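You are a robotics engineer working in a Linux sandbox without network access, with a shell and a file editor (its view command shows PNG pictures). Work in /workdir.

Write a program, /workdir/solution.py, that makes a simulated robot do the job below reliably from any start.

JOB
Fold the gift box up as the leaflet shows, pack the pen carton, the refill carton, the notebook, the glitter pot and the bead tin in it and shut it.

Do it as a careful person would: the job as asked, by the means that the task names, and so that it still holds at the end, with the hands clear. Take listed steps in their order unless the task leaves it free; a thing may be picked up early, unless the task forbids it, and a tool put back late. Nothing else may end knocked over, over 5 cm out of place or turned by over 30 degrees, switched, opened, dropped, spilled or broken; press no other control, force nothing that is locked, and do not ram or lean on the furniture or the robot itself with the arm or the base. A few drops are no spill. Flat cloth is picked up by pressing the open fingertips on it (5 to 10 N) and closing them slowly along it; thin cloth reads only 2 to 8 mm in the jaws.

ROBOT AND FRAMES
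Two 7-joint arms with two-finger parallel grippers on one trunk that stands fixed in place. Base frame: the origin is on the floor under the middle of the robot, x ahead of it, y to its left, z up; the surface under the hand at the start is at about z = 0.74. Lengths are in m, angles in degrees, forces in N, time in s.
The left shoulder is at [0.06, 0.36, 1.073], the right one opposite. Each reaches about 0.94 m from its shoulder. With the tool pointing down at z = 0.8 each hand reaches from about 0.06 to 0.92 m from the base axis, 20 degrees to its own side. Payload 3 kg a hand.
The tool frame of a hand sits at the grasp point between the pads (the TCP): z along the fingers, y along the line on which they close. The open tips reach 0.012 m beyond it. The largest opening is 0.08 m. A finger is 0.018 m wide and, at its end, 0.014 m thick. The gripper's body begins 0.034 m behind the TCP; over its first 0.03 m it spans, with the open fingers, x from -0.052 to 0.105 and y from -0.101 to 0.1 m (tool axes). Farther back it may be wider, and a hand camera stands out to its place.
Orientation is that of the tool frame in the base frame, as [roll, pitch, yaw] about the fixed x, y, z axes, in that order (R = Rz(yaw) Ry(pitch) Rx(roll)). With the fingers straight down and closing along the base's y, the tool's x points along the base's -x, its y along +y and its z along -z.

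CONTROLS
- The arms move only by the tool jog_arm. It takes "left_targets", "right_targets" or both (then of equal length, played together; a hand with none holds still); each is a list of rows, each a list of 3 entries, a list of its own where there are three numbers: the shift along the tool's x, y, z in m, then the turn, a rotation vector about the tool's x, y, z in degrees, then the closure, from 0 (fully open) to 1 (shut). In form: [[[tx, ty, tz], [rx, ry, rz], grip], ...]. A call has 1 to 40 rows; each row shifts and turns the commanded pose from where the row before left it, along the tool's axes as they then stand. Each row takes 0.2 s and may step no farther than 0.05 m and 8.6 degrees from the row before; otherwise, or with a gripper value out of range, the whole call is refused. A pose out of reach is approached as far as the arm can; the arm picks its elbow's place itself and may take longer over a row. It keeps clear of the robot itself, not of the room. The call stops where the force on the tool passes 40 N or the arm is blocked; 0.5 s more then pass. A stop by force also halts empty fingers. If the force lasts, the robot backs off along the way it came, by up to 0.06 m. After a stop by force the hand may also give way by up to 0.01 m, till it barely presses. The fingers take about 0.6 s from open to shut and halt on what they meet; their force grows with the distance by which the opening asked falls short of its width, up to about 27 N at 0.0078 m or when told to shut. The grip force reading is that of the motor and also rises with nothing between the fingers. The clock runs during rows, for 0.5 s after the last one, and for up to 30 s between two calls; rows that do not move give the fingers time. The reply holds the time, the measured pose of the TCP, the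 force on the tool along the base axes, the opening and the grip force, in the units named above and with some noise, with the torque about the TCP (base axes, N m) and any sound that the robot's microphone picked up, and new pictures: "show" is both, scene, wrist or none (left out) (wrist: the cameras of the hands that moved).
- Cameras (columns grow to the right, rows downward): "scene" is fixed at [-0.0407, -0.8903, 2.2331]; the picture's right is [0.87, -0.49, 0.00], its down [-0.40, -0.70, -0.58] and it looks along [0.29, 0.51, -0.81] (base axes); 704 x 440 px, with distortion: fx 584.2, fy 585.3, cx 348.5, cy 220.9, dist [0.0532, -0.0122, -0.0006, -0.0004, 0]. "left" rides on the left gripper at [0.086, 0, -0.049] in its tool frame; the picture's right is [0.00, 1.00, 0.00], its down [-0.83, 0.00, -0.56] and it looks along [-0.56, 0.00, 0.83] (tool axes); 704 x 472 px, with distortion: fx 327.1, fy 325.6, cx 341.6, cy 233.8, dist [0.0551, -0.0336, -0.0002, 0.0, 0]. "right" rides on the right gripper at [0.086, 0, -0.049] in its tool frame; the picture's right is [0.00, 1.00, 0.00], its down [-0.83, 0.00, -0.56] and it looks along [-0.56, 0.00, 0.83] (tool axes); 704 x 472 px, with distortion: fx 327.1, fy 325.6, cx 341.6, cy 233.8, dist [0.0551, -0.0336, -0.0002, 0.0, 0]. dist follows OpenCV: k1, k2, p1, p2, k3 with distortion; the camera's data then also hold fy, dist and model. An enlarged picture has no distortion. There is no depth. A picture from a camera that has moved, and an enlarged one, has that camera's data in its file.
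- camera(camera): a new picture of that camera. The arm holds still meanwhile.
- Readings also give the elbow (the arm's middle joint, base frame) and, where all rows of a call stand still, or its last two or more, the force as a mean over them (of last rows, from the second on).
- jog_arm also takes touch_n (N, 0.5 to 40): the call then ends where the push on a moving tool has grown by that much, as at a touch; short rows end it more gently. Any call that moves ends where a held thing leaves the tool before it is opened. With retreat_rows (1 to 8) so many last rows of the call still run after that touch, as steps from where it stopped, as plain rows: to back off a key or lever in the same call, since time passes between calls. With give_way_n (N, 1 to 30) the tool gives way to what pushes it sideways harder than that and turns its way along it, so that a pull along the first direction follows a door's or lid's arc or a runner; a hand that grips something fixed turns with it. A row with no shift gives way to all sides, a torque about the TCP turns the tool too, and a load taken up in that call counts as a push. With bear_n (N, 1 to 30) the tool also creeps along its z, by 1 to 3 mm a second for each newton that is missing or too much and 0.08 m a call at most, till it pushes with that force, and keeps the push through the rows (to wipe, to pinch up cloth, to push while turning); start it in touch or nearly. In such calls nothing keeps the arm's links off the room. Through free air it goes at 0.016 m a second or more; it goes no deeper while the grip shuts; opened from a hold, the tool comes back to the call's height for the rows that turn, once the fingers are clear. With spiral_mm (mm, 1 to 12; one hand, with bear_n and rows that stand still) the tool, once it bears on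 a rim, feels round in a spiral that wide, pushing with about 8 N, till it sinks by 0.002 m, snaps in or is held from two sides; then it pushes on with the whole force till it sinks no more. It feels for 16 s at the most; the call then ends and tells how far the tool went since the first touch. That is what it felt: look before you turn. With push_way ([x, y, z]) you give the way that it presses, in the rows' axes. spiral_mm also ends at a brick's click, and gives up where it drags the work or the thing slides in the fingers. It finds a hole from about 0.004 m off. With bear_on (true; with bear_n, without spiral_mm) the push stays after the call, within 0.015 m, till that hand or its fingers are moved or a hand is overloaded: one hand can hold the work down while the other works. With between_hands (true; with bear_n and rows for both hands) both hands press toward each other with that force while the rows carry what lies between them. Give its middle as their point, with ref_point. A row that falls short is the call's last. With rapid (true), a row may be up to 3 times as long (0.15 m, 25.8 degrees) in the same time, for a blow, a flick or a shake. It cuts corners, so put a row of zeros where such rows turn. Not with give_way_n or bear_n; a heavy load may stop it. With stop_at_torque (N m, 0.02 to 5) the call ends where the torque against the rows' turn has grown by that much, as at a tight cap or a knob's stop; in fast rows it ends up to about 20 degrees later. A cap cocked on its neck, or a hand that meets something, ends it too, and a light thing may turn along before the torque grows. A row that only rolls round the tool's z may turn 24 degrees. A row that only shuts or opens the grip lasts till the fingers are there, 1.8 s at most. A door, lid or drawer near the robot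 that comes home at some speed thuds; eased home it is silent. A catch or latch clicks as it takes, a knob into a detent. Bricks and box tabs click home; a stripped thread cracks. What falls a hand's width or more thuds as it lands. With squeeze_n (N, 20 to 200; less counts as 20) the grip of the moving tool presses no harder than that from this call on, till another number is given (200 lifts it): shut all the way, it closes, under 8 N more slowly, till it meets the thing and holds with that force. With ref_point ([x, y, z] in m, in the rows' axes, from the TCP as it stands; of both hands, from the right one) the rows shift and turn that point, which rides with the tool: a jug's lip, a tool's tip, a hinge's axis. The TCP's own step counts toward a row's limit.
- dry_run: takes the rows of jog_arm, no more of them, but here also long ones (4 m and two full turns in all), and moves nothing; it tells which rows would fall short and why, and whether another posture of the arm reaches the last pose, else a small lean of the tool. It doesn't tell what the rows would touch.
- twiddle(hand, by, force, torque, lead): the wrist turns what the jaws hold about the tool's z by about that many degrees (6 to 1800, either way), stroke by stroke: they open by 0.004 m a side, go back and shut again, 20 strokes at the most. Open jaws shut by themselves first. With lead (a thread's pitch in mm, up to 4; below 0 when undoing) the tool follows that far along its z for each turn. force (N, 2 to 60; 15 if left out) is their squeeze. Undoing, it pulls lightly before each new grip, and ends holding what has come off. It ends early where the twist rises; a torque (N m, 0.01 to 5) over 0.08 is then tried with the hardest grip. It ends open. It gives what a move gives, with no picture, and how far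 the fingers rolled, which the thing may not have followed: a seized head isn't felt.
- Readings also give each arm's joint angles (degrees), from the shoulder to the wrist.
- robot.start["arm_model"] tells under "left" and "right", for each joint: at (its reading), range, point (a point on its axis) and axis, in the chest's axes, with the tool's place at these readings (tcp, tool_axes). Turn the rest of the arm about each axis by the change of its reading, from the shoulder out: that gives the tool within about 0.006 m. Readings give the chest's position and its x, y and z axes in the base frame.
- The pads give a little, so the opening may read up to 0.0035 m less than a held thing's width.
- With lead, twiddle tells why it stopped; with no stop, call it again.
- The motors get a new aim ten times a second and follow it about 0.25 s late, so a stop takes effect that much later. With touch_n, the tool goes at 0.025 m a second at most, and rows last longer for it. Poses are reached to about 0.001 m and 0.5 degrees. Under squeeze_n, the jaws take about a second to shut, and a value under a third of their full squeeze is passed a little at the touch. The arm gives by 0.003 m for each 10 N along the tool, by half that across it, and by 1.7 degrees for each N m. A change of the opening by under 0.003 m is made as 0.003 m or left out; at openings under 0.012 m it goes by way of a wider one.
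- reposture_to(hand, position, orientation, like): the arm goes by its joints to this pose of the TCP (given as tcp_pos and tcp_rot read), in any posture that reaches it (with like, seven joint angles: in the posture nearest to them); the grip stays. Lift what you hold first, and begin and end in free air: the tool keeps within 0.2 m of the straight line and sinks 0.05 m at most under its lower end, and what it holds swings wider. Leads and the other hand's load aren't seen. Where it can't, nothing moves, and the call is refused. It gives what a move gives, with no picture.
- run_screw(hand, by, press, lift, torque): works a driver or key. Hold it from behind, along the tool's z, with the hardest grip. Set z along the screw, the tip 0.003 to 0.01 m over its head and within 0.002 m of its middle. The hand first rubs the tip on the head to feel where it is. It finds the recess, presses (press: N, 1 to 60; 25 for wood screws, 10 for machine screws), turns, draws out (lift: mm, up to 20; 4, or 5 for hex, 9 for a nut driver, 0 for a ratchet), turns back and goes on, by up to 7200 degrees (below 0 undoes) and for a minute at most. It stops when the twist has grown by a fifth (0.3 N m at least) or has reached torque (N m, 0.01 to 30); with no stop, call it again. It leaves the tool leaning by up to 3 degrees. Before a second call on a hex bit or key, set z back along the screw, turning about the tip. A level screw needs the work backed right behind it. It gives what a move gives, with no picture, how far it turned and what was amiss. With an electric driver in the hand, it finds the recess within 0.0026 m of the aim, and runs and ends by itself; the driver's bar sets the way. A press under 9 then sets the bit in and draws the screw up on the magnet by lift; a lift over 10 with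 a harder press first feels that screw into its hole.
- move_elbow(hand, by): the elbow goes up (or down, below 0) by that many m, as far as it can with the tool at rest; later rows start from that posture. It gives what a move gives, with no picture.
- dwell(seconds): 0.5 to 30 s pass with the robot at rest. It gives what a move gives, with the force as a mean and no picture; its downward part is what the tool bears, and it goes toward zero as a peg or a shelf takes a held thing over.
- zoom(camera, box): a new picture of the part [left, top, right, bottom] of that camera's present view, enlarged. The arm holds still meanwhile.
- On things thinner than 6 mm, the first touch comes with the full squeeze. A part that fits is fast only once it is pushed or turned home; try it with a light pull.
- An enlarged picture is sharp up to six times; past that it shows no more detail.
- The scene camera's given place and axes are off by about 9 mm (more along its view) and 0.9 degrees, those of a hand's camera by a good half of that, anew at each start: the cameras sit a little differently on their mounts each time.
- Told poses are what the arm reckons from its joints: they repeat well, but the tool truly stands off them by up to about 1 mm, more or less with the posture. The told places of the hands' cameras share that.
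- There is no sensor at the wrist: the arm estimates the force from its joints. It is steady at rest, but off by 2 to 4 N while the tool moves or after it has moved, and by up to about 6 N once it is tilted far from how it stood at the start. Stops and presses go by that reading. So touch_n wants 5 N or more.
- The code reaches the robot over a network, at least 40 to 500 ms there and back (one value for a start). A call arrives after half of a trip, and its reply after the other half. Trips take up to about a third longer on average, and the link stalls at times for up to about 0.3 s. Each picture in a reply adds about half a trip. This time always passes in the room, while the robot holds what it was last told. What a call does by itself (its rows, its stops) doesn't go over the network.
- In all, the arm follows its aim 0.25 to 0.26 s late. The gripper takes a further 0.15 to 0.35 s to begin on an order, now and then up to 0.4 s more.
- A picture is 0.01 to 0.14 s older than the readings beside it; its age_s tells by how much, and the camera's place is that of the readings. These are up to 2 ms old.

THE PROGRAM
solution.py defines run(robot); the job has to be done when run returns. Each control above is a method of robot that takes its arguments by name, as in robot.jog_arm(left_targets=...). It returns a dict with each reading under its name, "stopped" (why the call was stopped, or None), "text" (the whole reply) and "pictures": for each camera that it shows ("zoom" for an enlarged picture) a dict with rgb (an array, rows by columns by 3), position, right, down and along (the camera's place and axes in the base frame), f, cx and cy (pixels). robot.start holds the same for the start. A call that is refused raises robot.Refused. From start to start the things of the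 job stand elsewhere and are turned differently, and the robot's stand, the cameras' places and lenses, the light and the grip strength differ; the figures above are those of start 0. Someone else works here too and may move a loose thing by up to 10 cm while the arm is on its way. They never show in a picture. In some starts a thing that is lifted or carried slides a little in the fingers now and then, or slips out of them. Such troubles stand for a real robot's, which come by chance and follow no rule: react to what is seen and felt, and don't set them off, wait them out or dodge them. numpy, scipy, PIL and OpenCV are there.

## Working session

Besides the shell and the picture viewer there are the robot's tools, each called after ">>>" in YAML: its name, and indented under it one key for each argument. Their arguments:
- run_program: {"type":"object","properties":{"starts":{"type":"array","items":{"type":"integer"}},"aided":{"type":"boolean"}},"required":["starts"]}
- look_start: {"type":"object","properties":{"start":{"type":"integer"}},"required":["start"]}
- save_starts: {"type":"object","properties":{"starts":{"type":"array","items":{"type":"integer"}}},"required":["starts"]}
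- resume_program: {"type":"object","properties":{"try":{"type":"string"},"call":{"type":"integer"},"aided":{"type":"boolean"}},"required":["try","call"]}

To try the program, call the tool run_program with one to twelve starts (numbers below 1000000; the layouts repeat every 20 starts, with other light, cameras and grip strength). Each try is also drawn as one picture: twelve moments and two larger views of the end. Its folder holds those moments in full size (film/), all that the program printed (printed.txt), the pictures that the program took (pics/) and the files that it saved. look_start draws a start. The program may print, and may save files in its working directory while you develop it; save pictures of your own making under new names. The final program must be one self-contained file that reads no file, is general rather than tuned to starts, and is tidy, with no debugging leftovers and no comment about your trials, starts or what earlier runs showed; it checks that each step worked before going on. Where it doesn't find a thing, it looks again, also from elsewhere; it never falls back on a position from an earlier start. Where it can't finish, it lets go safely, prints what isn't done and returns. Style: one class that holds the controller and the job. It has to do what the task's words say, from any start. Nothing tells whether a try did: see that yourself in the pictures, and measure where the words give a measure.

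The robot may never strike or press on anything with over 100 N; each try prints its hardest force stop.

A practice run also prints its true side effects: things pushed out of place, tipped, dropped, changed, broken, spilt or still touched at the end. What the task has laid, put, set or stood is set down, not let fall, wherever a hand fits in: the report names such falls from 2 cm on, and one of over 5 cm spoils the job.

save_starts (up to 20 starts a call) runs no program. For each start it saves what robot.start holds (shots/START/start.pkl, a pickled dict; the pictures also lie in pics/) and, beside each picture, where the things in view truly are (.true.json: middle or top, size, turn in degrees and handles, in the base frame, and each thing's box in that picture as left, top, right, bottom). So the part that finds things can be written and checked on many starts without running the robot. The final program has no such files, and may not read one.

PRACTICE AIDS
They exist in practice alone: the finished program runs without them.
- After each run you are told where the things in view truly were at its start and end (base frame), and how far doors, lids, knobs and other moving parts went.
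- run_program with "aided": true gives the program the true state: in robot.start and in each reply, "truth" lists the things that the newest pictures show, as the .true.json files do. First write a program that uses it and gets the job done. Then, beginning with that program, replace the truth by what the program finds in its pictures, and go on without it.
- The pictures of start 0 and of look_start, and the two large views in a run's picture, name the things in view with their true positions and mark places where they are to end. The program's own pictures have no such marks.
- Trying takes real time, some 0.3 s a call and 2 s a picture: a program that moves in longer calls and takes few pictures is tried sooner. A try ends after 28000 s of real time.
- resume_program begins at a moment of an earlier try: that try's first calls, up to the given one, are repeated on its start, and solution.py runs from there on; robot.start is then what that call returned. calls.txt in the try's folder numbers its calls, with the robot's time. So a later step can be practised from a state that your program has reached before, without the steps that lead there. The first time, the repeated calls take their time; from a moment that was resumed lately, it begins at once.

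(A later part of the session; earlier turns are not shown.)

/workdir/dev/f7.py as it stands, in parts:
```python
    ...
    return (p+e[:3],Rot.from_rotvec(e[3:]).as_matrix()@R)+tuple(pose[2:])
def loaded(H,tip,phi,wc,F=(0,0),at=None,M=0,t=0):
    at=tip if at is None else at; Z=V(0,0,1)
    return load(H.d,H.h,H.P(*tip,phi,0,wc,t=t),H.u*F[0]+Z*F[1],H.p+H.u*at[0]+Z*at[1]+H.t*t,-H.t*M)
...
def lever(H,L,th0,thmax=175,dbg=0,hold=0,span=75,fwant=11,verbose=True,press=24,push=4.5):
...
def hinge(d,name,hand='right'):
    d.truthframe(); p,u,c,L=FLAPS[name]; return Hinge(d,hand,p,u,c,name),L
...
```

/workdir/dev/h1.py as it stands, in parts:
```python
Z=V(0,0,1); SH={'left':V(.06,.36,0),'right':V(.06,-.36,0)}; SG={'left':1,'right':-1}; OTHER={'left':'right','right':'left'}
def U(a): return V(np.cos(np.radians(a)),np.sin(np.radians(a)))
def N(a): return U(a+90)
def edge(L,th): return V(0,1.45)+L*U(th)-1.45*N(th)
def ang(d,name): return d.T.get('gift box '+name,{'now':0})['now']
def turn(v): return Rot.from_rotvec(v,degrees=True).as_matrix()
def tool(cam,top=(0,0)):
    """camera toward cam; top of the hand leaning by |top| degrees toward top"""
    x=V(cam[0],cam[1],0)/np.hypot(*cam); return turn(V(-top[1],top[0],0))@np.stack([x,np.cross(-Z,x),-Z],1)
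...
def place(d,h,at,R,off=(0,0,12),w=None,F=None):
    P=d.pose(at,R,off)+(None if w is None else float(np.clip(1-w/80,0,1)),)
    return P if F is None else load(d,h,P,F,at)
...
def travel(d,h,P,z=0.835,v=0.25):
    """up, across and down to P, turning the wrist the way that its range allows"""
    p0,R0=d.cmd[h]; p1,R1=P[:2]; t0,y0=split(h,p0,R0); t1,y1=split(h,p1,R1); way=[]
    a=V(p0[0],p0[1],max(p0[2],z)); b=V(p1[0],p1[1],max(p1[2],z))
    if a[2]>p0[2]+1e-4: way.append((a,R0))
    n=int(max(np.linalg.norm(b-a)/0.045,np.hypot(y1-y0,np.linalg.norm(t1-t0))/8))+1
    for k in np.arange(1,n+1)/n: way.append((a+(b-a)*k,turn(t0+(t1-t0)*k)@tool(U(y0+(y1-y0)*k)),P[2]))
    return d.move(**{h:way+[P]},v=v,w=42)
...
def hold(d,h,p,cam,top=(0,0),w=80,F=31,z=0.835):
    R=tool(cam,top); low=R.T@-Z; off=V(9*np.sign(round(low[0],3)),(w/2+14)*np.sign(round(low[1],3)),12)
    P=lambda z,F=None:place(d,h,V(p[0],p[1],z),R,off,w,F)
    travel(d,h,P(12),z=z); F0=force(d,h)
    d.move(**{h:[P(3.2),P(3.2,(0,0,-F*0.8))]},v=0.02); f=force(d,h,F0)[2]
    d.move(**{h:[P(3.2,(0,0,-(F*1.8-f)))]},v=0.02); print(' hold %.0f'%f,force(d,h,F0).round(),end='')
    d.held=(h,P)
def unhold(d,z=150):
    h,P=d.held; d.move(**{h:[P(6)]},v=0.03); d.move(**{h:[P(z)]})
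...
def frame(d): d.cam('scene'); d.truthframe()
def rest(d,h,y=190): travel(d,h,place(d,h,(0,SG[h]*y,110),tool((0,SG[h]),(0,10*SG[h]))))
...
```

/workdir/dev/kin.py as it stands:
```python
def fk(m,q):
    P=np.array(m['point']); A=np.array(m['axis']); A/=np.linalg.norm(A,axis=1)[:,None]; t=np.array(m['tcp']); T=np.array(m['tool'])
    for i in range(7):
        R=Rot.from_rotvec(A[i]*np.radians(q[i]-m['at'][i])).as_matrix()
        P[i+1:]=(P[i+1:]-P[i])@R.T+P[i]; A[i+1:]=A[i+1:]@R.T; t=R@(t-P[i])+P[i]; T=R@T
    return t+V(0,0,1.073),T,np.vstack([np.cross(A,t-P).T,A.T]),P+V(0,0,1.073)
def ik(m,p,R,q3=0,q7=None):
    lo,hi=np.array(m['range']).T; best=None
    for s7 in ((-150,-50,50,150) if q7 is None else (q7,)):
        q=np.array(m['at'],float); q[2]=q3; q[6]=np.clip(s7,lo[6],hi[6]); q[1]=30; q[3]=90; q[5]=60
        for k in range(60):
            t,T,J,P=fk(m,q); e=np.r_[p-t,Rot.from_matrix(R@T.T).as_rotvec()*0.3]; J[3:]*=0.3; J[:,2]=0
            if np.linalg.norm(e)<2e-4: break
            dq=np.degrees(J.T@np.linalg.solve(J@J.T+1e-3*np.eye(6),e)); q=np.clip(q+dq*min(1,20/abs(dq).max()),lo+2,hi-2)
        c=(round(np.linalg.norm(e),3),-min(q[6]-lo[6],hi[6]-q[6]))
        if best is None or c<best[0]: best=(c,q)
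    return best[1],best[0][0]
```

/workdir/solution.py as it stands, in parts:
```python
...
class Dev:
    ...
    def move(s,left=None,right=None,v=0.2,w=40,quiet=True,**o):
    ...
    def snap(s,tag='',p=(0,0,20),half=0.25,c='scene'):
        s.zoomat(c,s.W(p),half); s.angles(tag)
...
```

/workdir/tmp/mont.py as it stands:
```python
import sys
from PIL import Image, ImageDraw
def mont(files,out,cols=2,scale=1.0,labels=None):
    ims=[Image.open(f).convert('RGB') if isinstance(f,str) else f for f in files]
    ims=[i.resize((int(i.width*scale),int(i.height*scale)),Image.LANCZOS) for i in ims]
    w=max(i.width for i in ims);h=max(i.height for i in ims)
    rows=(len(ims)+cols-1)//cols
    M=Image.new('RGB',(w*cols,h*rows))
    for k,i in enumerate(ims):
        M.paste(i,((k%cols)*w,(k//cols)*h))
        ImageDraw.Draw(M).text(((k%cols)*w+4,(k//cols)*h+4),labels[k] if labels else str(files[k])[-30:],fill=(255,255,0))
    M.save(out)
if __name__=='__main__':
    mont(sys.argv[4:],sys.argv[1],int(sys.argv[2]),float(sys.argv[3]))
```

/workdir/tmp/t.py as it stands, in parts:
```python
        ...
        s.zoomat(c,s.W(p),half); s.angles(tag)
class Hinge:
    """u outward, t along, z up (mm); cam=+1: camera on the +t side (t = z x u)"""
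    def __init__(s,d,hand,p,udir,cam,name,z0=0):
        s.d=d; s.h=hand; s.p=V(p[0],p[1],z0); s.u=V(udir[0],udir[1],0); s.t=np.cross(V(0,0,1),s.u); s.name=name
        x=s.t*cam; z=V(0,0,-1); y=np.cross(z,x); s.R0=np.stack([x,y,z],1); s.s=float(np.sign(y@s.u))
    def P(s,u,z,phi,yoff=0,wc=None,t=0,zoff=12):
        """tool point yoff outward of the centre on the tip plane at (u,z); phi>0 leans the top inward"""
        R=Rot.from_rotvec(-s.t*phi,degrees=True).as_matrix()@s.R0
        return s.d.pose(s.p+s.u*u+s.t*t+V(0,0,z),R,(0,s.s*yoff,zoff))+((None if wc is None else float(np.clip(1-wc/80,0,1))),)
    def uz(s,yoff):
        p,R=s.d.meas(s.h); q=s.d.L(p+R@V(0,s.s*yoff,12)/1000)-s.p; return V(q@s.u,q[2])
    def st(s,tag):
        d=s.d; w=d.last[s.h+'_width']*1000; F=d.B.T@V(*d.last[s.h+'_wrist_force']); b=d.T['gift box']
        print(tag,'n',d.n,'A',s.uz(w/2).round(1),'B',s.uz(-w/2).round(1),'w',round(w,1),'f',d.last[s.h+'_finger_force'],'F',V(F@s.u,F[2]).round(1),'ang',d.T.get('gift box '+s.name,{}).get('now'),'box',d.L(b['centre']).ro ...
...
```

View /workdir/runs/064_start8/film.png

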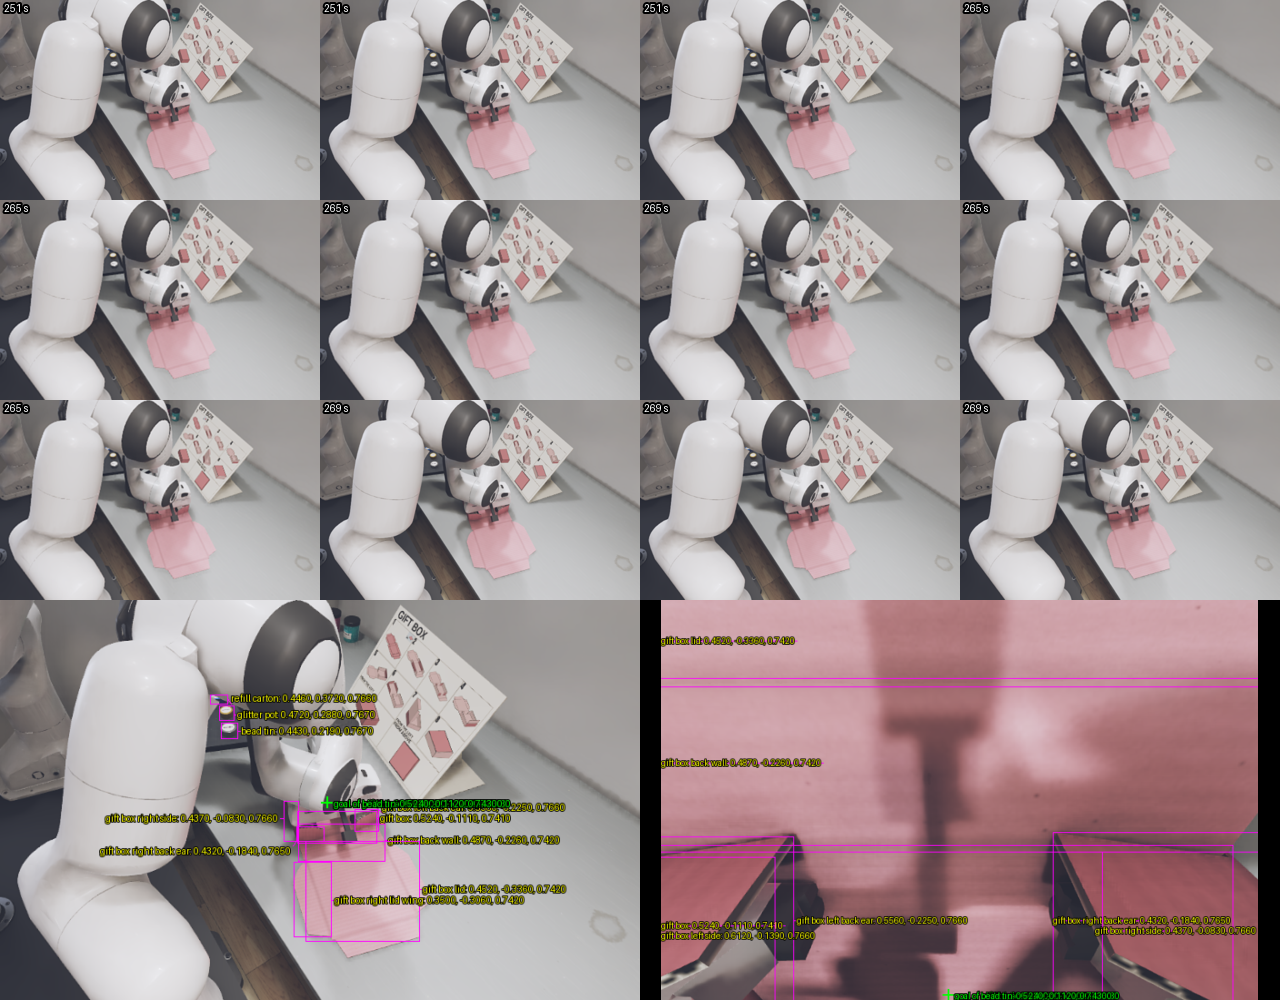

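```bash
cd /workdir; diff dev/f6.py dev/f7.py; for r in runs/03[5-9]* runs/04[0-2]*; do echo $r; grep -h -E "wing|flap" $r/printed.txt | grep -v "^At\|truly\|gift box" | cut -c1-330 | head -8; done
```

```text
3a4,15
> ARM={'left': None,'right': None}
> def jac(d,h):
>     m=d.model[h]; q=d.last[h+'_joint angles']; P=np.array(m['point']); A=np.array(m['axis']); t=np.array(m['tcp'])
>     for i in range(7):
>         R=Rot.from_rotvec(A[i]*np.radians(q[i]-m['at'][i])).as_matrix()
>         P[i+1:]=(P[i+1:]-P[i])@R.T+P[i]; A[i+1:]=A[i+1:]@R.T; t=R@(t-P[i])+P[i]
>     return np.vstack([np.cross(A,t-P).T,A.T])
> def load(d,h,pose,F,at,M=(0,0,0)):
>     """pose to ask for so that the hand stands at pose and pushes with F (box axes) at box point at"""
>     p,R=pose[:2]; F=d.B@V(*F); W=np.r_[F,np.cross(d.W(at)-p,F)+d.B@V(*M)]; J=jac(d,h)
>     e=J@(V(.5,.5,.5,.5,1.4,1.4,1.4)/1000*(J.T@W)); e[:3]+=R@(V(.145,.145,.29)/1000*(R.T@F)); e[3:]+=np.radians(1.7)*W[3:]
>     return (p+e[:3],Rot.from_rotvec(e[3:]).as_matrix()@R)+tuple(pose[2:])
5,8c17,18
<     F=V(*F); tcp=tip+12*N(phi); at=tip if at is None else at
<     dp=0.15*(F@U(phi))*U(phi)+0.35*(F@N(phi))*N(phi)
<     r=(at-tcp)/1000; dphi=1.7*(r[0]*F[1]-r[1]*F[0]+M)
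<     return H.P(*(tcp+dp),phi+dphi,0,wc,t=t,zoff=0)
---
>     at=tip if at is None else at; Z=V(0,0,1)
>     return load(H.d,H.h,H.P(*tip,phi,0,wc,t=t),H.u*F[0]+Z*F[1],H.p+H.u*at[0]+Z*at[1]+H.t*t,-H.t*M)
36c46
<         if abs(q[1]-rows[-1][1])>=1.5 or abs(q[2]-rows[-1][2])>=1.0 or q is plan[-1]: rows.append(q)
---
>         if abs(q[1]-rows[-1][1])>=2.5 or abs(q[2]-rows[-1][2])>=1.0 or q is plan[-1]: rows.append(q)
38c48
< def lever(H,L,th0,thmax=175,dbg=0,hold=0,span=75,fwant=13,verbose=True):
---
> def lever(H,L,th0,thmax=175,dbg=0,hold=0,span=75,fwant=11,verbose=True,press=24,push=4.5):
41c51,52
<     low=th0<20; press=24 if low else 18; push=0.38*press if low else 3
---
>     low=th0<20
>     press,push,dw=(22,4.5,4.6) if th0<5 else (17,3.2,3.6) if low else (13,2,0)
52c63
<     mv([st(ub,ph0+0.3,wo,wo,6)],v=0.015)
---
>     mv([st(ub,ph0+0.3,wo,wo,0,1),st(ub,ph0+0.3,wo,wo,5)],v=0.015)
54c65
<     mv([st(ub,ph0+0.3,wo,wc,6),st(ub,ph0+0.3,w0+2,wc,6),st(ub,ph0+0.3,w0,wc,6),st(ub,ph0+0.3,w0,wc,6)])
---
>     mv([st(ub,ph0+0.3,wo,wc,5),st(ub,ph0+0.3,w0+2,wc,5),st(ub,ph0+0.3,w0,wc,5),st(ub,ph0+0.3,w0,wc,5)])
56c67
<     mv([st(ub,ph0+0.4,w,wc,press*0.8)],v=0.015)
---
>     mv([st(ub,ph0+0.3,w,wc,press,Hh=push)]*2,v=0.015)
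59,60c70
<         if k==0: v+=press*0.2; p-=0.4
<         elif abs(v-press)<3 and (abs(p-ph0)<0.15 or not low): break
---
>         if abs(v-press)<3 and (abs(p-ph0)<0.15 or not low): break
62,64c72,73
<         if k==0 and low:
<             mv([st(ub,ph0,w0+off,wc,press,Hh=push)]*2); fix[0]-=2
<         mv([st(ub,ph0,w0+off,wc,press,Hh=push)]*2,v=0.005)
---
>         mv([st(ub,ph0+0.3,w0+off,wc,press,Hh=push)]*2,v=0.005)
>     fix[2]+=0.3
66,68c75,77
<     while low and d.last[H.h+'_finger_force']<fwant and wc>w0-10:
<         wc-=3.1; fix[0]-=0.4; mv([st(ub,ph0,w0+off-0.4,wc,press,Hh=push)]*3); note('step')
<     off=feel()[2]-w0; gap=w0+off-wc
---
>     if dw:
>         wc-=max(3.1,dw-(feel()[2]-wc-0.2)); mv([st(ub,ph0,w0+off-0.4,wc,press,Hh=push)]*3); log.pop(); note('step')
>     off=feel()[2]-w0
71,72c80,81
<         w+=off; M=0.07+0.0017*th
<         need=np.interp(th-phi,[25,45,90,120],[3.6,1,0,1]) if low else np.interp(th-phi,[25,45,90,120],[2,0,-1,0.5])
---
>         w+=off
>         need=np.interp(th-phi,[25,45,90,120],[dw-1.6,1,0,1]) if low else np.interp(th-phi,[25,45,90,120],[2,0,-1,0.5])
74,75c83
<         if low: ub-=0.12*(th-th0)
<         way.append(st(ub,phi,w,wc,press,Hh=push,M=M+np.interp(th,[100,160],[0,-0.3])))
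---
>         way.append(st(ub,phi,w,wc,press,Hh=push,M=np.interp(th-th0,[0,10],[0,1])*np.interp(th,[100,160],[0.13,-0.1])))
79c87
<             note(f'[{th:.0f} w{w:.1f}]')
---
>             note(f'[{th:.0f} w{w:.1f}]'); log.append(str(np.round(d.last[H.h+'_joint angles']).astype(int)))
83d90
<     ub=done[-1][3]
86c93
<     mv(back+[st(ub,phi,w,wc,press*0.6),st(ub,phi,w,wc,3)],v=0.1,w=25)
---
>     mv(back+[st(ub,phi,w,wc,press*0.6),st(ub,phi,w,wc,2)],v=0.1,w=25)
90c97
<     print(H.name,th0,'->',ang(d,H.name),d.L(d.T['gift box']['centre']).round()[:2],' | '.join(log) if verbose else '')
---
>     d.cam('scene'); print(H.name,th0,'->',ang(d,H.name),d.L(d.T['gift box']['centre']).round()[:2],' | '.join(log) if verbose else '')
runs/035_start3
[-30   4  17 138  -2  37  -8]lid flap 0.0 -> 29.9 [1. 5.] step w73.4 f12 F5,23 p-1.2 a0.9 | [62 w61.0] w57.9 f6 F9,26 p28.6 a62.4 | [ 17  30 -27 134 -44  22  38]
[-18   4   5 138  -1  37  -8]lid flap 29.9 -> 66.6 [1. 7.] press w74.6 f0 F2,16 p0.0 a29.9 | [130 w28.5] w26.9 f0 F3,20 p28.6 a123.0 | [ 31  35 -37 135 -26  19  29]
runs/036_start8
runs/037_start10
runs/037_start3
runs/037_start8
runs/038_start8
runs/039_start3
runs/039_start8
runs/040_start10
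runs/040_start8
runs/041_start8
runs/042_start8
```

```bash
cd /workdir; for r in runs/03[2-5]*; do echo $r; cat $r/printed.txt | cut -c1-260 | head -14; done; sed -n '/^def main/,$p' runs/035_start3/solution.py
```

```text
runs/032_start8
runs/033_start10
right side 0.0 -> 7.1 [5. 0.] press w73.5 f0 F3,23 p-1.3 a0.1 | step w73.2 f6 F2,23 p-1.4 a0.1 | step w73.1 f13 F3,23 p-1.3 a0.3 | [27 w70.6] w69.3 f10 F4,22 p14.2 a24.8 | [52 w64.3] w58.8 f0 F1,21 p28.2 a7.1 | [54 w63.4] w58.2 f0 F2,21 p29.8 a7.1
right side 7.1 -> 23.8 [7. 0.] press w74.5 f0 F3,23 p-1.4 a6.9 | step w74.2 f7 F3,24 p-1.2 a7.4 | step w74.0 f15 F3,24 p-1.1 a7.6 | [35 w70.2] w69.2 f10 F5,24 p14.8 a34.4 | [54 w64.6] w62.1 f7 F5,27 p25.5 a53.3
left side 0.1 -> 25.2 [-7.  1.] press w74.4 f0 F6,24 p-1.6 a0.1 | step w74.1 f7 F6,24 p-1.6 a0.1 | step w73.8 f15 F6,24 p-1.6 a0.1 | [27 w71.3] w70.1 f13 F8,23 p14.2 a26.3 | [52 w64.9] w62.1 f9 F6,24 p28.0 a50.3 | [54 w64.2] w61.4 f8 F7,24 p29.4 a52.6
lid flap 0.0 -> 2.7 [ 1. -1.] press w74.7 f0 F5,24 p-1.2 a0.1 | step w74.4 f8 F5,22 p-1.2 a0.1 | step w74.4 f15 F5,24 p-1.3 a0.1 | [25 w72.3] w67.0 f0 F2,21 p11.2 a2.7 | [52 w65.6] w61.4 f0 F6,22 p23.7 a2.7 | [54 w65.0] w61.7 f0 F4,20 p24.6 a2.7
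lid flap 2.7 -> 24.1 [-0.  3.] press w74.6 f0 F5,22 p-1.3 a2.3 | step w74.2 f7 F6,23 p-1.3 a2.4 | step w74.0 f15 F5,23 p-1.1 a2.6 | [28 w71.4] w69.6 f10 F10,24 p11.9 a28.4 | [54 w64.6] w62.1 f0 F9,24 p23.2 a51.7
right lid wing 0.2 -> 26.0 [7. 0.] press w75.0 f2 F5,23 p-1.5 a0.1 | step w74.7 f10 F5,23 p-1.5 a0.1 | step w73.3 f12 F7,26 p-1.5 a0.1 | [26 w71.2] w70.9 f14 F7,24 p11.2 a25.0 | [53 w64.2] w63.1 f10 F8,27 p23.9 a52.6 | [54 w63.9] w62.7 f10 F8,27 p24.2 a53.2
left lid wing 0.2 -> 26.0 [-5. -0.] press w74.6 f0 F8,23 p-1.5 a0.1 | step w74.4 f7 F7,24 p-1.5 a0.1 | step w74.4 f15 F8,24 p-1.4 a0.4 | [26 w72.3] w72.2 f9 F7,22 p11.2 a25.4 | [53 w65.3] w63.7 f4 F9,24 p23.7 a52.4 | [54 w65.0] w63.4 f3 F7,24 p24.1 a53.0
....................................................................................................................................................................................................................................................................
runs/033_start3
right side 0.0 -> 9.2 [ 4. -1.] press w74.9 f1 F3,24 p-1.4 a0.0 | step w74.6 f9 F3,24 p-1.4 a0.1 | step w74.4 f18 F3,24 p-1.4 a0.0 | [27 w71.9] w72.0 f10 F4,24 p13.8 a25.1 | [52 w65.6] w56.3 f0 F2,22 p28.5 a9.2 | [54 w64.7] w56.0 f0 F4,21 p29.9 a9.2
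right side 9.2 -> 24.3 [7. 1.] press w73.8 f0 F7,24 p-1.3 a8.6 | step w73.3 f8 F7,25 p-1.2 a8.8 | step w73.3 f15 F7,25 p-1.3 a8.8 | [37 w69.1] w67.5 f10 F6,28 p14.7 a34.8 | [54 w64.0] w60.8 f4 F10,30 p24.5 a51.5
left side 0.1 -> 24.8 [-5. -1.] press w74.6 f0 F6,24 p-1.6 a0.0 | step w74.2 f7 F6,25 p-1.5 a0.2 | step w74.1 f18 F6,25 p-1.4 a0.3 | [27 w71.6] w69.1 f12 F9,21 p14.7 a26.6 | [52 w65.2] w62.4 f10 F9,25 p28.6 a51.6 | [54 w64.5] w61.8 f10 F8,25 p29.7 a53.3
lid flap -0.0 -> 20.5 [0. 5.] press w73.8 f0 F4,25 p-1.3 a0.2 | step w73.0 f7 F2,26 p-1.3 a0.2 | step w72.8 f15 F3,26 p-1.3 a0.2 | [25 w70.7] w68.5 f11 F8,24 p11.7 a25.1 | [52 w64.0] w56.5 f0 F3,23 p24.1 a20.5 | [54 w63.4] w56.5 f0 F5,22 p24.8 a20.5
right lid wing 0.3 -> 10.2 [4. 0.] press w74.2 f1 F3,26 p-1.3 a0.1 | step w73.9 f8 F3,26 p-1.3 a0.1 | step w73.6 f17 F4,26 p-1.2 a0.3 | [26 w71.4] w69.4 f12 F8,27 p11.5 a24.8 | [53 w64.4] w59.2 f0 F6,27 p24.2 a10.2 | [54 w64.3] w59.2 f0 F6,27 p24.1 a10.2
right lid wing 10.2 -> 25.6 [13.  1.] press w74.9 f2 F7,26 p-1.3 a10.6 | step w74.6 f9 F6,27 p-1.1 a11.0 | step w71.4 f10 F9,29 p-1.2 a11.1 | step w71.2 f18 F9,28 p-1.4 a10.6 | [36 w67.4] w66.2 f12 F11,30 p11.9 a37.0 | [54 w62.2] w60.3 f6 F15,31 p19.8 a53.6
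left lid wing 0.3 -> 7.2 [-2.  1.] press w74.7 f2 F8,25 p-1.3 a0.1 | step w74.6 f9 F8,26 p-1.2 a0.4 | step w74.4 f18 F7,26 p-1.3 a0.1 | [26 w72.2] w72.2 f11 F7,25 p11.1 a24.7 | [53 w65.2] w61.8 f0 F9,23 p24.4 a7.2 | [54 w65.1] w61.8 f0 F9,23 p24.4 a7.2
left lid wing 7.2 -> 24.1 [-3.  1.] press w73.9 f0 F7,24 p-1.4 a6.3 | step w73.4 f8 F6,25 p-1.4 a8.3 | step w73.4 f15 F6,25 p-1.3 a8.5 | [33 w70.1] w68.3 f9 F10,26 p11.5 a32.8 | [54 w64.3] w62.9 f2 F9,25 p20.9 a53.5
....................................................................................................................................................................................................................................................................
runs/033_start8
right side 0.0 -> 7.0 [2. 1.] press w74.5 f1 F3,24 p-1.4 a0.0 | step w74.3 f6 F3,24 p-1.4 a0.0 | step w74.1 f13 F3,24 p-1.5 a0.0 | [27 w71.6] w71.4 f20 F5,25 p14.0 a25.8 | [52 w65.3] w56.3 f0 F0,19 p28.0 a7.0 | [54 w64.4] w56.1 f0 F1,19 p29.6 a7.0
  call 30 stopped in row 5 (right hand):  at 40 N 
right side 7.0 -> 24.4 [7. 0.] press w73.5 f0 F3,22 p-1.4 a7.1 | step w73.2 f6 F4,24 p-1.4 a7.1 | step w73.1 f11 F4,24 p-1.5 a7.0 | step w70.6 f13 F6,25 p-1.4 a7.2 | [34 w66.8] w67.2 f11 F8,23 p14.5 a32.9 | [54 w61.2] w60.2 f10 F8,26 p25.4 a52.3
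left side 0.2 -> 23.2 [-2.  1.] press w74.5 f1 F6,24 p-1.4 a0.6 | step w74.3 f6 F6,24 p-1.4 a0.6 | step w74.2 f13 F5,24 p-1.2 a0.8 | [27 w71.7] w71.3 f13 F7,24 p14.4 a27.0 | [52 w65.2] w63.6 f11 F5,28 p28.6 a52.2 | [54 w64.6] w56.1 f0 F-0,21 p29.2 a23.2
lid flap -0.0 -> 27.0 [-1.  2.] press w74.1 f0 F3,26 p-1.4 a0.6 | step w73.8 f6 F3,27 p-1.3 a0.8 | step w73.6 f13 F3,26 p-1.2 a1.0 | [25 w71.5] w71.0 f13 F6,29 p11.6 a26.0 | [52 w64.8] w63.1 f11 F3,33 p24.4 a54.0 | [54 w64.2] w62.4 f9 F3,32 p25.3 a56.0
right lid wing 0.2 -> 24.8 [4. 0.] press w73.6 f0 F3,25 p-1.3 a0.3 | step w72.4 f4 F4,25 p-1.5 a0.4 | step w72.2 f9 F4,25 p-1.6 a0.3 | step w71.3 f13 F5,25 p-1.5 a0.6 | [26 w69.2] w69.4 f9 F5,27 p10.9 a23.9 | [53 w62.2] w62.4 f9 F5,29 p23.9 a51.3 | [54 w61.9] 
left lid wing 0.3 -> 25.9 [-1. -0.] press w74.1 f0 F9,26 p-1.4 a0.4 | step w73.8 f6 F9,26 p-1.4 a0.6 | step w73.6 f13 F9,26 p-1.4 a0.5 | [26 w71.4] w71.4 f13 F9,26 p11.3 a25.3 | [53 w64.4] w63.8 f11 F6,30 p24.0 a53.8 | [54 w64.3] w63.6 f11 F5,30 p24.4 a54.5
....................................................................................................................................................................................................................................................................
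runs/034_start10
right side 0.0 -> 7.3 [5. 0.] press w73.7 f0 F4,23 p-1.3 a0.1 | [56 w62.9] w59.3 f0 F2,19 p30.5 a7.3
right side 7.3 -> 29.7 [13. -1.] press w74.7 f0 F4,23 p-1.3 a6.6 | [65 w60.7] w58.2 f5 F7,23 p31.4 a61.3
right side 29.7 -> 68.0 [1. 0.] press w74.0 f0 F3,16 p0.5 a29.7 | [125 w24.8] w24.1 f1 F2,19 p28.7 a123.7
  call 49 stopped in row 6 (right hand):  at 40 N 
right side 68.0 -> 91.2 [18. -0.] press w73.8 f0 F1,17 p12.2 a67.9 | [172 w3.8] w11.3 f25 F9,29 p26.4 a157.4
left side 0.1 -> 14.3 [0. 0.] press w74.5 f2 F6,27 p-1.4 a0.0 | [56 w63.8] w59.2 f0 F2,25 p30.8 a14.3
left side 14.3 -> 37.3 [-4. -0.] press w74.4 f1 F6,26 p-1.3 a14.1 | [75 w56.3] w54.0 f4 F7,28 p31.9 a74.4
left side 37.3 -> 69.8 [-3.  1.] press w73.5 f0 F4,20 p0.5 a37.3 | [125 w27.0] w25.0 f2 F1,20 p28.4 a130.6
  call 101 stopped in row 16 (right hand):  at 40 N 
left side 69.8 -> 89.0 [-9.  1.] press w72.0 f0 F3,20 p12.3 a69.7 | [172 w2.6] w7.0 f22 F-3,11 p27.6 a153.8
lid flap 0.0 -> 30.7 [1. 2.] press w75.1 f3 F6,26 p-1.2 a0.8 | [62 w62.1] w59.0 f1 F9,28 p28.9 a63.0
lid flap 30.7 -> 96.8 [-0.  1.] press w73.5 f0 F3,19 p0.2 a32.2 | [170 w3.6] w8.1 f0 F9,26 p24.8 a168.3
  call 150 stopped in row 2 (right hand):  at 40 N 
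right lid wing 0.3 -> 30.3 [ 4. -1.] press w73.5 f0 F2,25 p-1.4 a0.5 | [62 w60.9] w58.5 f7 F3,31 p28.8 a61.9
runs/034_start3
  call 12 stopped in row 2 (right hand):  at 40 N 
right side 0.0 -> 10.3 [4. 0.] press w74.2 f1 F3,24 p-1.3 a0.0 | [56 w63.4] w60.0 f0 F3,25 p30.7 a10.3
  call 24 stopped in row 11 (right hand):  at 41 N 
right side 10.3 -> 18.4 [17. -1.] press w73.9 f0 F3,23 p-1.2 a10.4 | [69 w58.0] w55.8 f0 F0,1 p19.6 a18.4
  call 39 stopped in row 1 (right hand):  at 40 N 
  call 40 stopped in row 2 (right hand):  at 40 N 
right side 18.4 -> 19.2 [18. -1.] press w75.2 f1 F2,24 p-0.2 a16.7 | [78 w55.9] w69.4 f0 F0,-1 p-0.1 a17.6
  call 53 stopped in row 36 (right hand):  at 43 N 
  call 54 stopped in row 3 (right hand):  at 42 N 
right side 19.2 -> 36.4 [37.  2.] press w74.1 f0 F2,22 p0.0 a17.9 | [125 w20.7] w38.6 f1 F-2,2 p32.8 a55.9
right side 36.4 -> 67.1 [ 4. -1.] press w73.6 f0 F3,19 p0.1 a36.4 | [125 w26.8] w25.3 f1 F3,22 p28.6 a124.8
  call 77 stopped in row 10 (right hand):  at 40 N 
  call 78 stopped in row 3 (right hand):  at 44 N 
right side 67.1 -> 81.4 [18.  2.] press w73.3 f0 F3,19 p11.5 a67.0 | [172 w3.4] w21.9 f2 F0,5 p28.0 a139.9
runs/035_start3
[ 15  -1  11 145   1  36 -59]right side 0.0 -> 2.3 [ 2. -1.] step w74.6 f12 F4,22 p-1.3 a0.0 | [56 w64.2] w58.9 f0 F3,21 p30.9 a2.3 | [ -2  30  23 129   3  51 -65]
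[  3  -1  23 145   0  36 -59]  call 24 stopped in row 12 (right hand):  at 40 N 
right side 2.3 -> 14.8 [17. -1.] step w73.9 f15 F4,24 p-1.5 a1.6 | [56 w63.7] w56.6 f0 F2,4 p22.2 a14.8 | [ -9  29  30 135  -6  40 -57]
[ -9   2  33 142  -2  37 -58]right side 14.8 -> 15.9 [12.  0.] step w73.0 f9 F2,17 p-0.1 a14.7 | [73 w56.4] w55.4 f0 F7,20 p31.2 a15.9 | [-14  36  34 124  -8  54 -57]
[-14   4  38 140  -4  37 -57]right side 15.9 -> 35.4 [ 6. -0.] step w73.6 f9 F0,20 p0.2 a16.0 | [74 w56.3] w55.2 f0 F7,27 p31.7 a71.9 | [-18  40  37 121 -11  56 -56]
[-20   5  43 139  -6  38 -56]  call 63 stopped in row 13 (right hand):  at 40 N 
right side 35.4 -> 35.7 [36.  0.] press w74.2 f0 F2,15 p0.3 a35.4 | [125 w27.0] w58.9 f1 F1,2 p12.2 a59.5 | [-16  33  34 133 -25  33 -44]
[-19  31  39 107 -24  52 -52]left side 0.5 -> 25.3 [-4.  1.] step w74.9 f15 F4,26 p-1.6 a0.1 | [56 w64.5] w62.4 f5 F9,25 p30.6 a55.5 | [ 21  43 -12 108 -78   2   9]
[-17  29  36 108 -22  50 -53]  call 87 stopped in row 30 (right hand):  at 40 N 
  call 88 stopped in row 2 (right hand):  at 40 N 
left side 25.3 -> 51.9 [-36.  -3.] press w73.9 f0 F5,16 p-0.6 a25.7 | [125 w23.5] w41.1 f2 F0,2 p30.1 a99.4 | [ 30  43 -21 111 -77  -3  12]
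[-16  22  35 117 -18  45 -56]left side 51.9 -> 70.7 [-4. -0.] press w73.9 f0 F4,14 p7.6 a51.8 | [130 w28.9] w28.2 f1 F1,19 p29.0 a129.5 | [ 52  48 -43 120 -70 -17  14]
[-30   4  17 138  -2  37  -8]lid flap 0.0 -> 29.9 [1. 5.] step w73.4 f12 F5,23 p-1.2 a0.9 | [62 w61.0] w57.9 f6 F9,26 p28.6 a62.4 | [ 17  30 -27 134 -44  22  38]
[-18   4   5 138  -1  37  -8]lid flap 29.9 -> 66.6 [1. 7.] press w74.6 f0 F2,16 p0.0 a29.9 | [130 w28.5] w26.9 f0 F3,20 p28.6 a123.0 | [ 31  35 -37 135 -26  19  29]
```

```bash
cd /workdir; cat tmp/lay.py; python tmp/lay.py; python tmp/mont.py tmp/m.png 4 0.7 $(for i in 0 1 2 3 4 5 6 7 8 9 10 11 12 13 14 15 16 17 18 19; do echo shots/$i/pics/000_scene.png; done)
```

```text
exec(open('dev/lib.py').read()); exec(open('dev/kin.py').read())
st=pickle.load(open('shots/0/start.pkl','rb')); M=st['arm_model']
print({k:(v if k!='point' and k!='axis' else '') for k,v in M['left'].items()}); print(M['right']['range'])
for s in range(20):
    T={x['name']:x for c in('scene','left','right') for x in json.load(open(f'shots/{s}/pics/000_{c}.true.json'))['things']}
    b=T['gift box']; o=V(*b['centre'][:2]); yaw=(b['yaw']+360)%360-180; B=rz(yaw)[:2,:2]
    def corners(t): 
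        R=rz(t['yaw'])[:2,:2]; return np.array([V(*t['centre'][:2])+R@V(a*t['size'][0]/2,c*t['size'][1]/2) for a in(-1,1) for c in(-1,1)])
    out=f"{s:2d} box {o.round(2)} yaw {yaw:4.0f} dL {np.linalg.norm(o-V(.06,.36)):.2f}"
    if 'order board' in T:
        C=(corners(T['order board'])-o)@B*1000; out+=f" board nearest {C[np.argsort(C[:,1])[:2]].round().astype(int).tolist()}"
    if 'gift box leaflet' in T:
        C=(corners(T['gift box leaflet'])-o)@B*1000; out+=f" leaf {C[np.argsort(C[:,0])[:2]].round().astype(int).tolist()}"
    print(out)
{'at': [-13.81, -20.45, 0.92, 143.05, 0.55, 57.43, -13.31], 'range': [[-164.0, 164.0], [-99.0, 99.0], [-164.0, 164.0], [6.0, 174.0], [-164.0, 164.0], [-33.0, 179.0], [-209.0, 119.0]], 'point': '', 'axis': '', 'slides': [False, False, False, False, False, False, False], 'tcp': [0.4722, 0.4537, -0.0195], 'tool_axes': [[-1.0, 0.0011, -0.0001], [0.0011, 1.0, -0.0025], [0.0001, -0.0025, -1.0]]}
[[-164.0, 164.0], [-99.0, 99.0], [-164.0, 164.0], [6.0, 174.0], [-164.0, 164.0], [-33.0, 179.0], [-209.0, 119.0]]
 0 box [ 0.58 -0.11] yaw  -32 dL 0.70 board nearest [[-348, 169], [-159, 189]] leaf [[61, 338], [233, 426]]
 1 box [ 0.48 -0.15] yaw    0 dL 0.66 board nearest [[-173, 261], [105, 295]] leaf [[128, -264], [150, 156]]
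 2 box [ 0.55 -0.03] yaw  -14 dL 0.63 board nearest [[-145, 170], [-277, 306]]
 3 box [ 0.53 -0.17] yaw   -6 dL 0.71 board nearest [[-77, 269], [191, 351]] leaf [[200, 233], [229, -186]]
 4 box [ 0.48 -0.22] yaw   20 dL 0.71 board nearest [[-2, 235], [274, 279]] leaf [[177, -83], [339, -189]]
 5 box [ 0.57 -0.15] yaw  -14 dL 0.72 board nearest [[-130, 283], [-283, 395]]
 6 box [ 0.49 -0.17] yaw   16 dL 0.69 board nearest [[144, 236], [333, 256]]
 7 box [ 0.59 -0.21] yaw   -8 dL 0.78 board nearest [[-123, 294], [-285, 395]]
 8 box [ 0.53 -0.11] yaw  -16 dL 0.66 board nearest [[-128, 244], [-317, 263]] leaf [[163, 337], [192, -82]]
 9 box [ 0.52 -0.04] yaw   21 dL 0.61 board nearest [[174, 225], [-84, 334]]
10 box [ 0.58 -0.2 ] yaw   -2 dL 0.76 board nearest [[-66, 288], [119, 331]] leaf [[222, 218], [237, -202]]
11 box [ 0.56 -0.07] yaw   11 dL 0.66
12 box [ 0.65 -0.12] yaw  -22 dL 0.76
13 box [ 0.58 -0.04] yaw  -32 dL 0.66
14 box [ 0.67 -0.15] yaw   -9 dL 0.79 board nearest [[-142, 281], [135, 325]]
15 box [ 0.41 -0.13] yaw   12 dL 0.60 board nearest [[329, 187], [50, 201]] leaf [[141, -344], [192, 72]]
16 box [ 0.46 -0.15] yaw   -7 dL 0.65 board nearest [[-99, 272], [177, 316]]
17 box [ 0.55 -0.16] yaw   17 dL 0.72 board nearest [[67, 275], [-88, 384]] leaf [[193, -183], [266, 231]]
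18 box [ 0.6  -0.16] yaw  -17 dL 0.75
19 box [ 0.36 -0.16] yaw    6 dL 0.60 board nearest [[78, 226], [357, 235]] leaf [[230, 50], [230, -370]]
```

View /workdir/tmp/m.png

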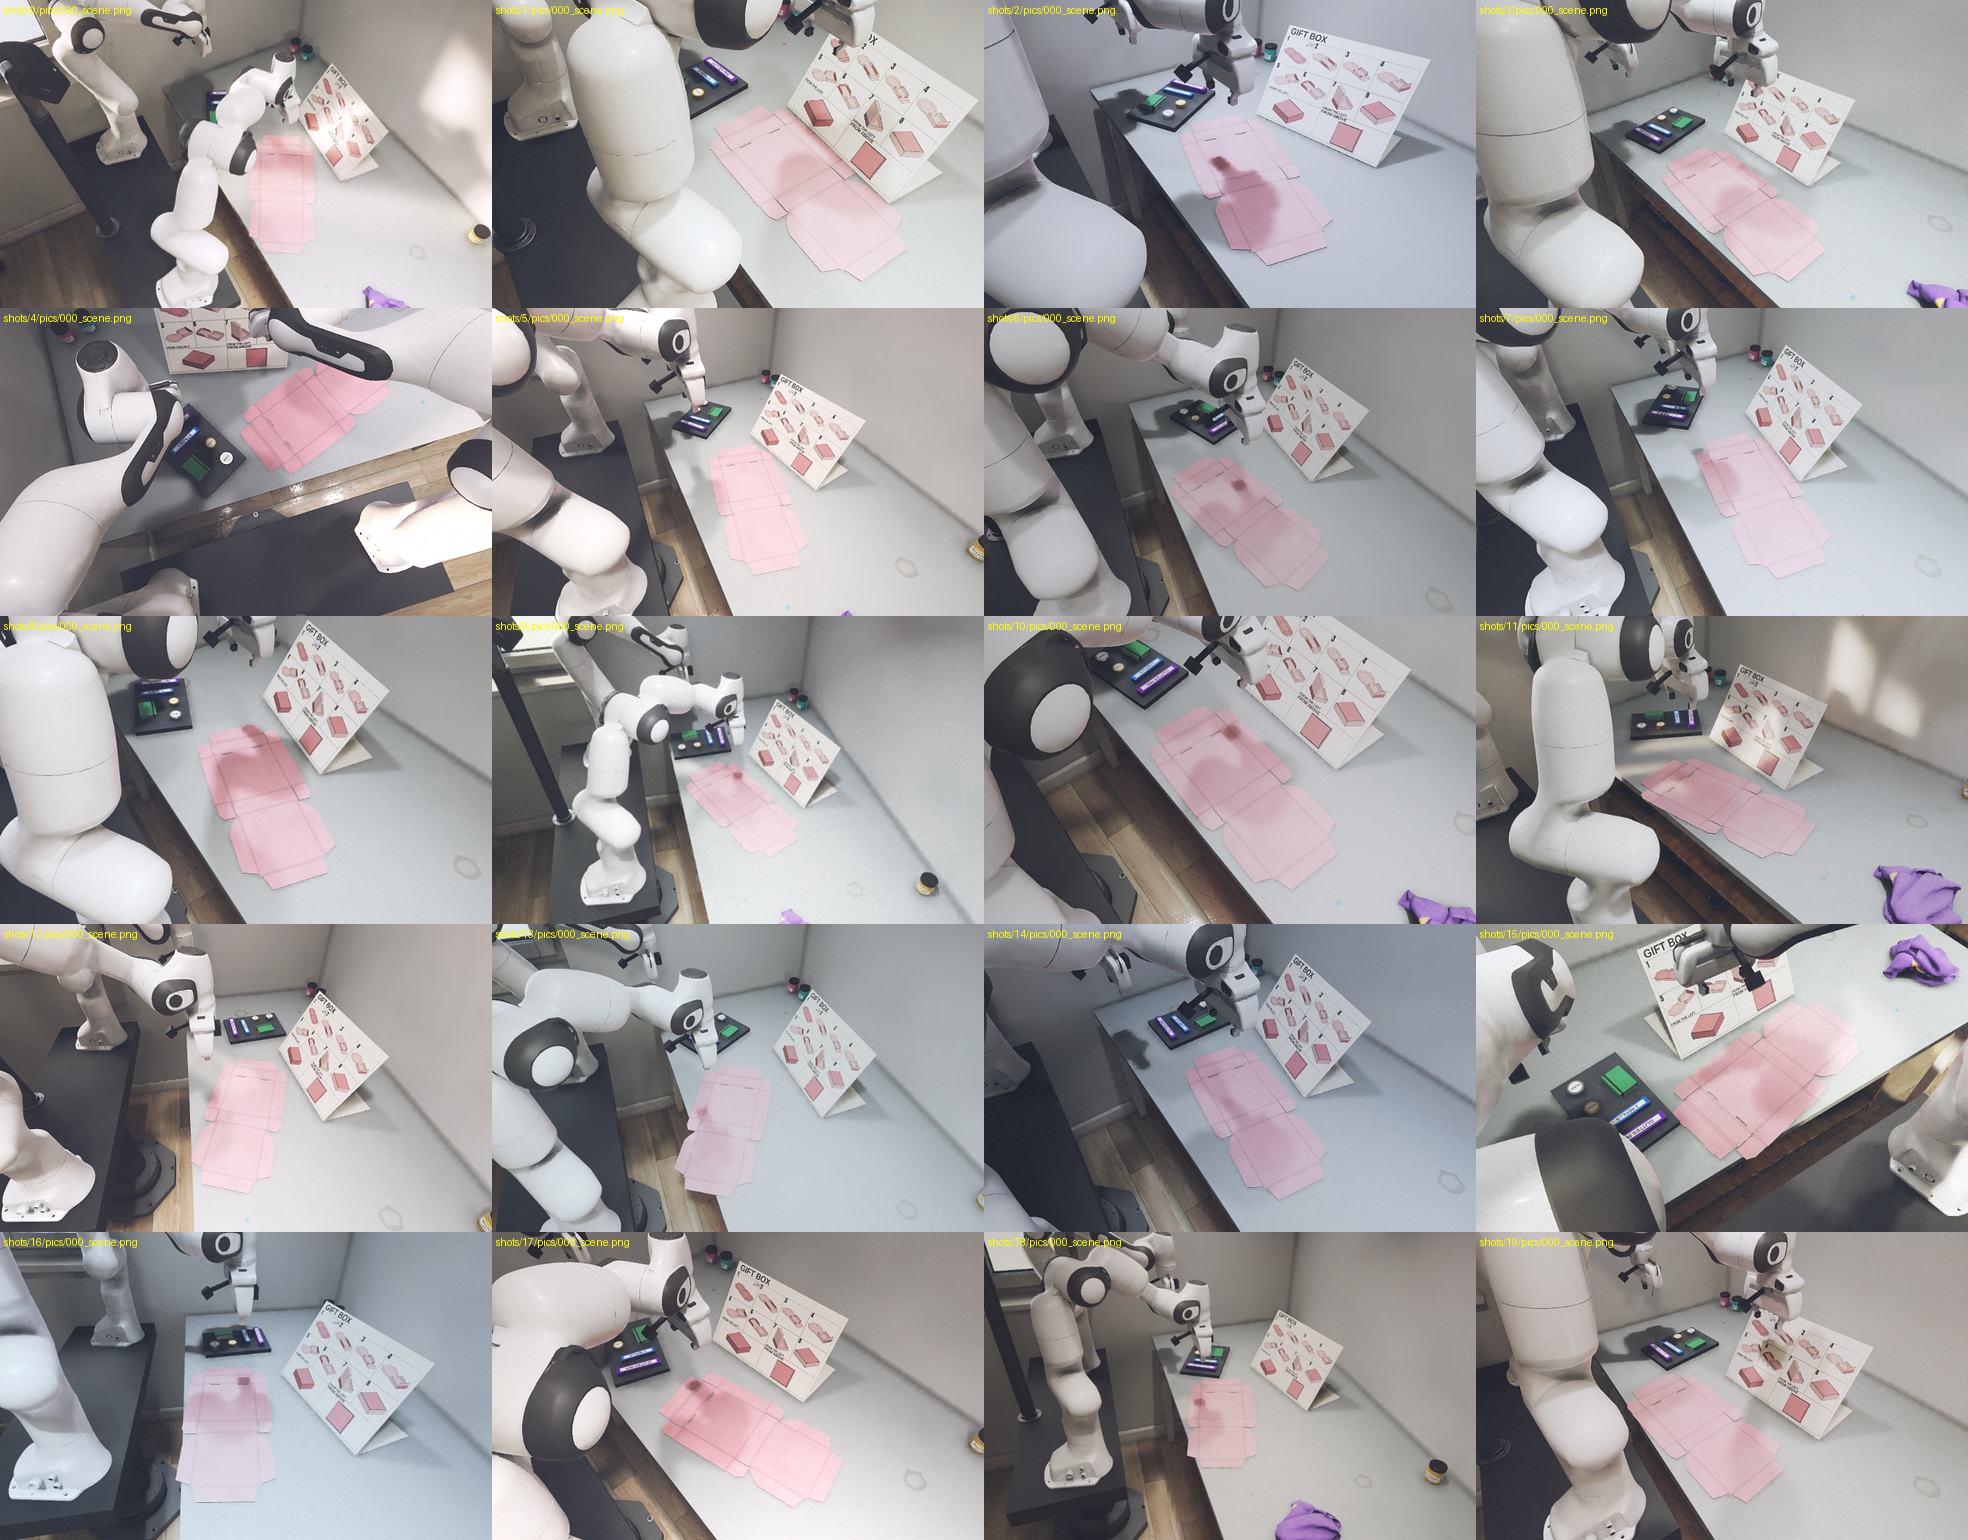

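```bash
cd /workdir; python - <<'EOF'
a=open('runs/039_start8/solution.py').read()
i=a.index('class Hinge'); j=a.index('def U(a)',i)
f=open('dev/f7.py').read()
k=f.index('def loaded'); m=f.index('def ang(')
open('dev/h3.py','w').write(a[i:j]+f[k:m].replace("(22,4.5,4.6) if th0<5","(23,4.5,5.2) if th0<5"))
EOF
cat dev/h1.py dev/h2.py dev/h3.py - <<'EOF' | sh dev/mk.sh
def main(robot):
    d=Dev(robot,(0.524,-0.111,-18.2))
    d.move(right=[place(d,'right',(0,-74,70),tool((0,-1)))],v=0.05); rest(d,'right',240); frame(d)
    hold(d,'left',(0,30),(0,1),F=25); print()
    for name in('right lid wing','left lid wing','lid flap'):
        for k in range(5):
            frame(d); a=ang(d,name)
            if a>85: break
            H,L=hinge(d,name); travel(d,'right',H.P(0,70,0,0,80))
            lever(H,L,max(a,0),hold=3)
    unhold(d,70); rest(d,'left'); d.snap('end',(0,-120,20),0.35)
EOF
```

```text
(no output)
```

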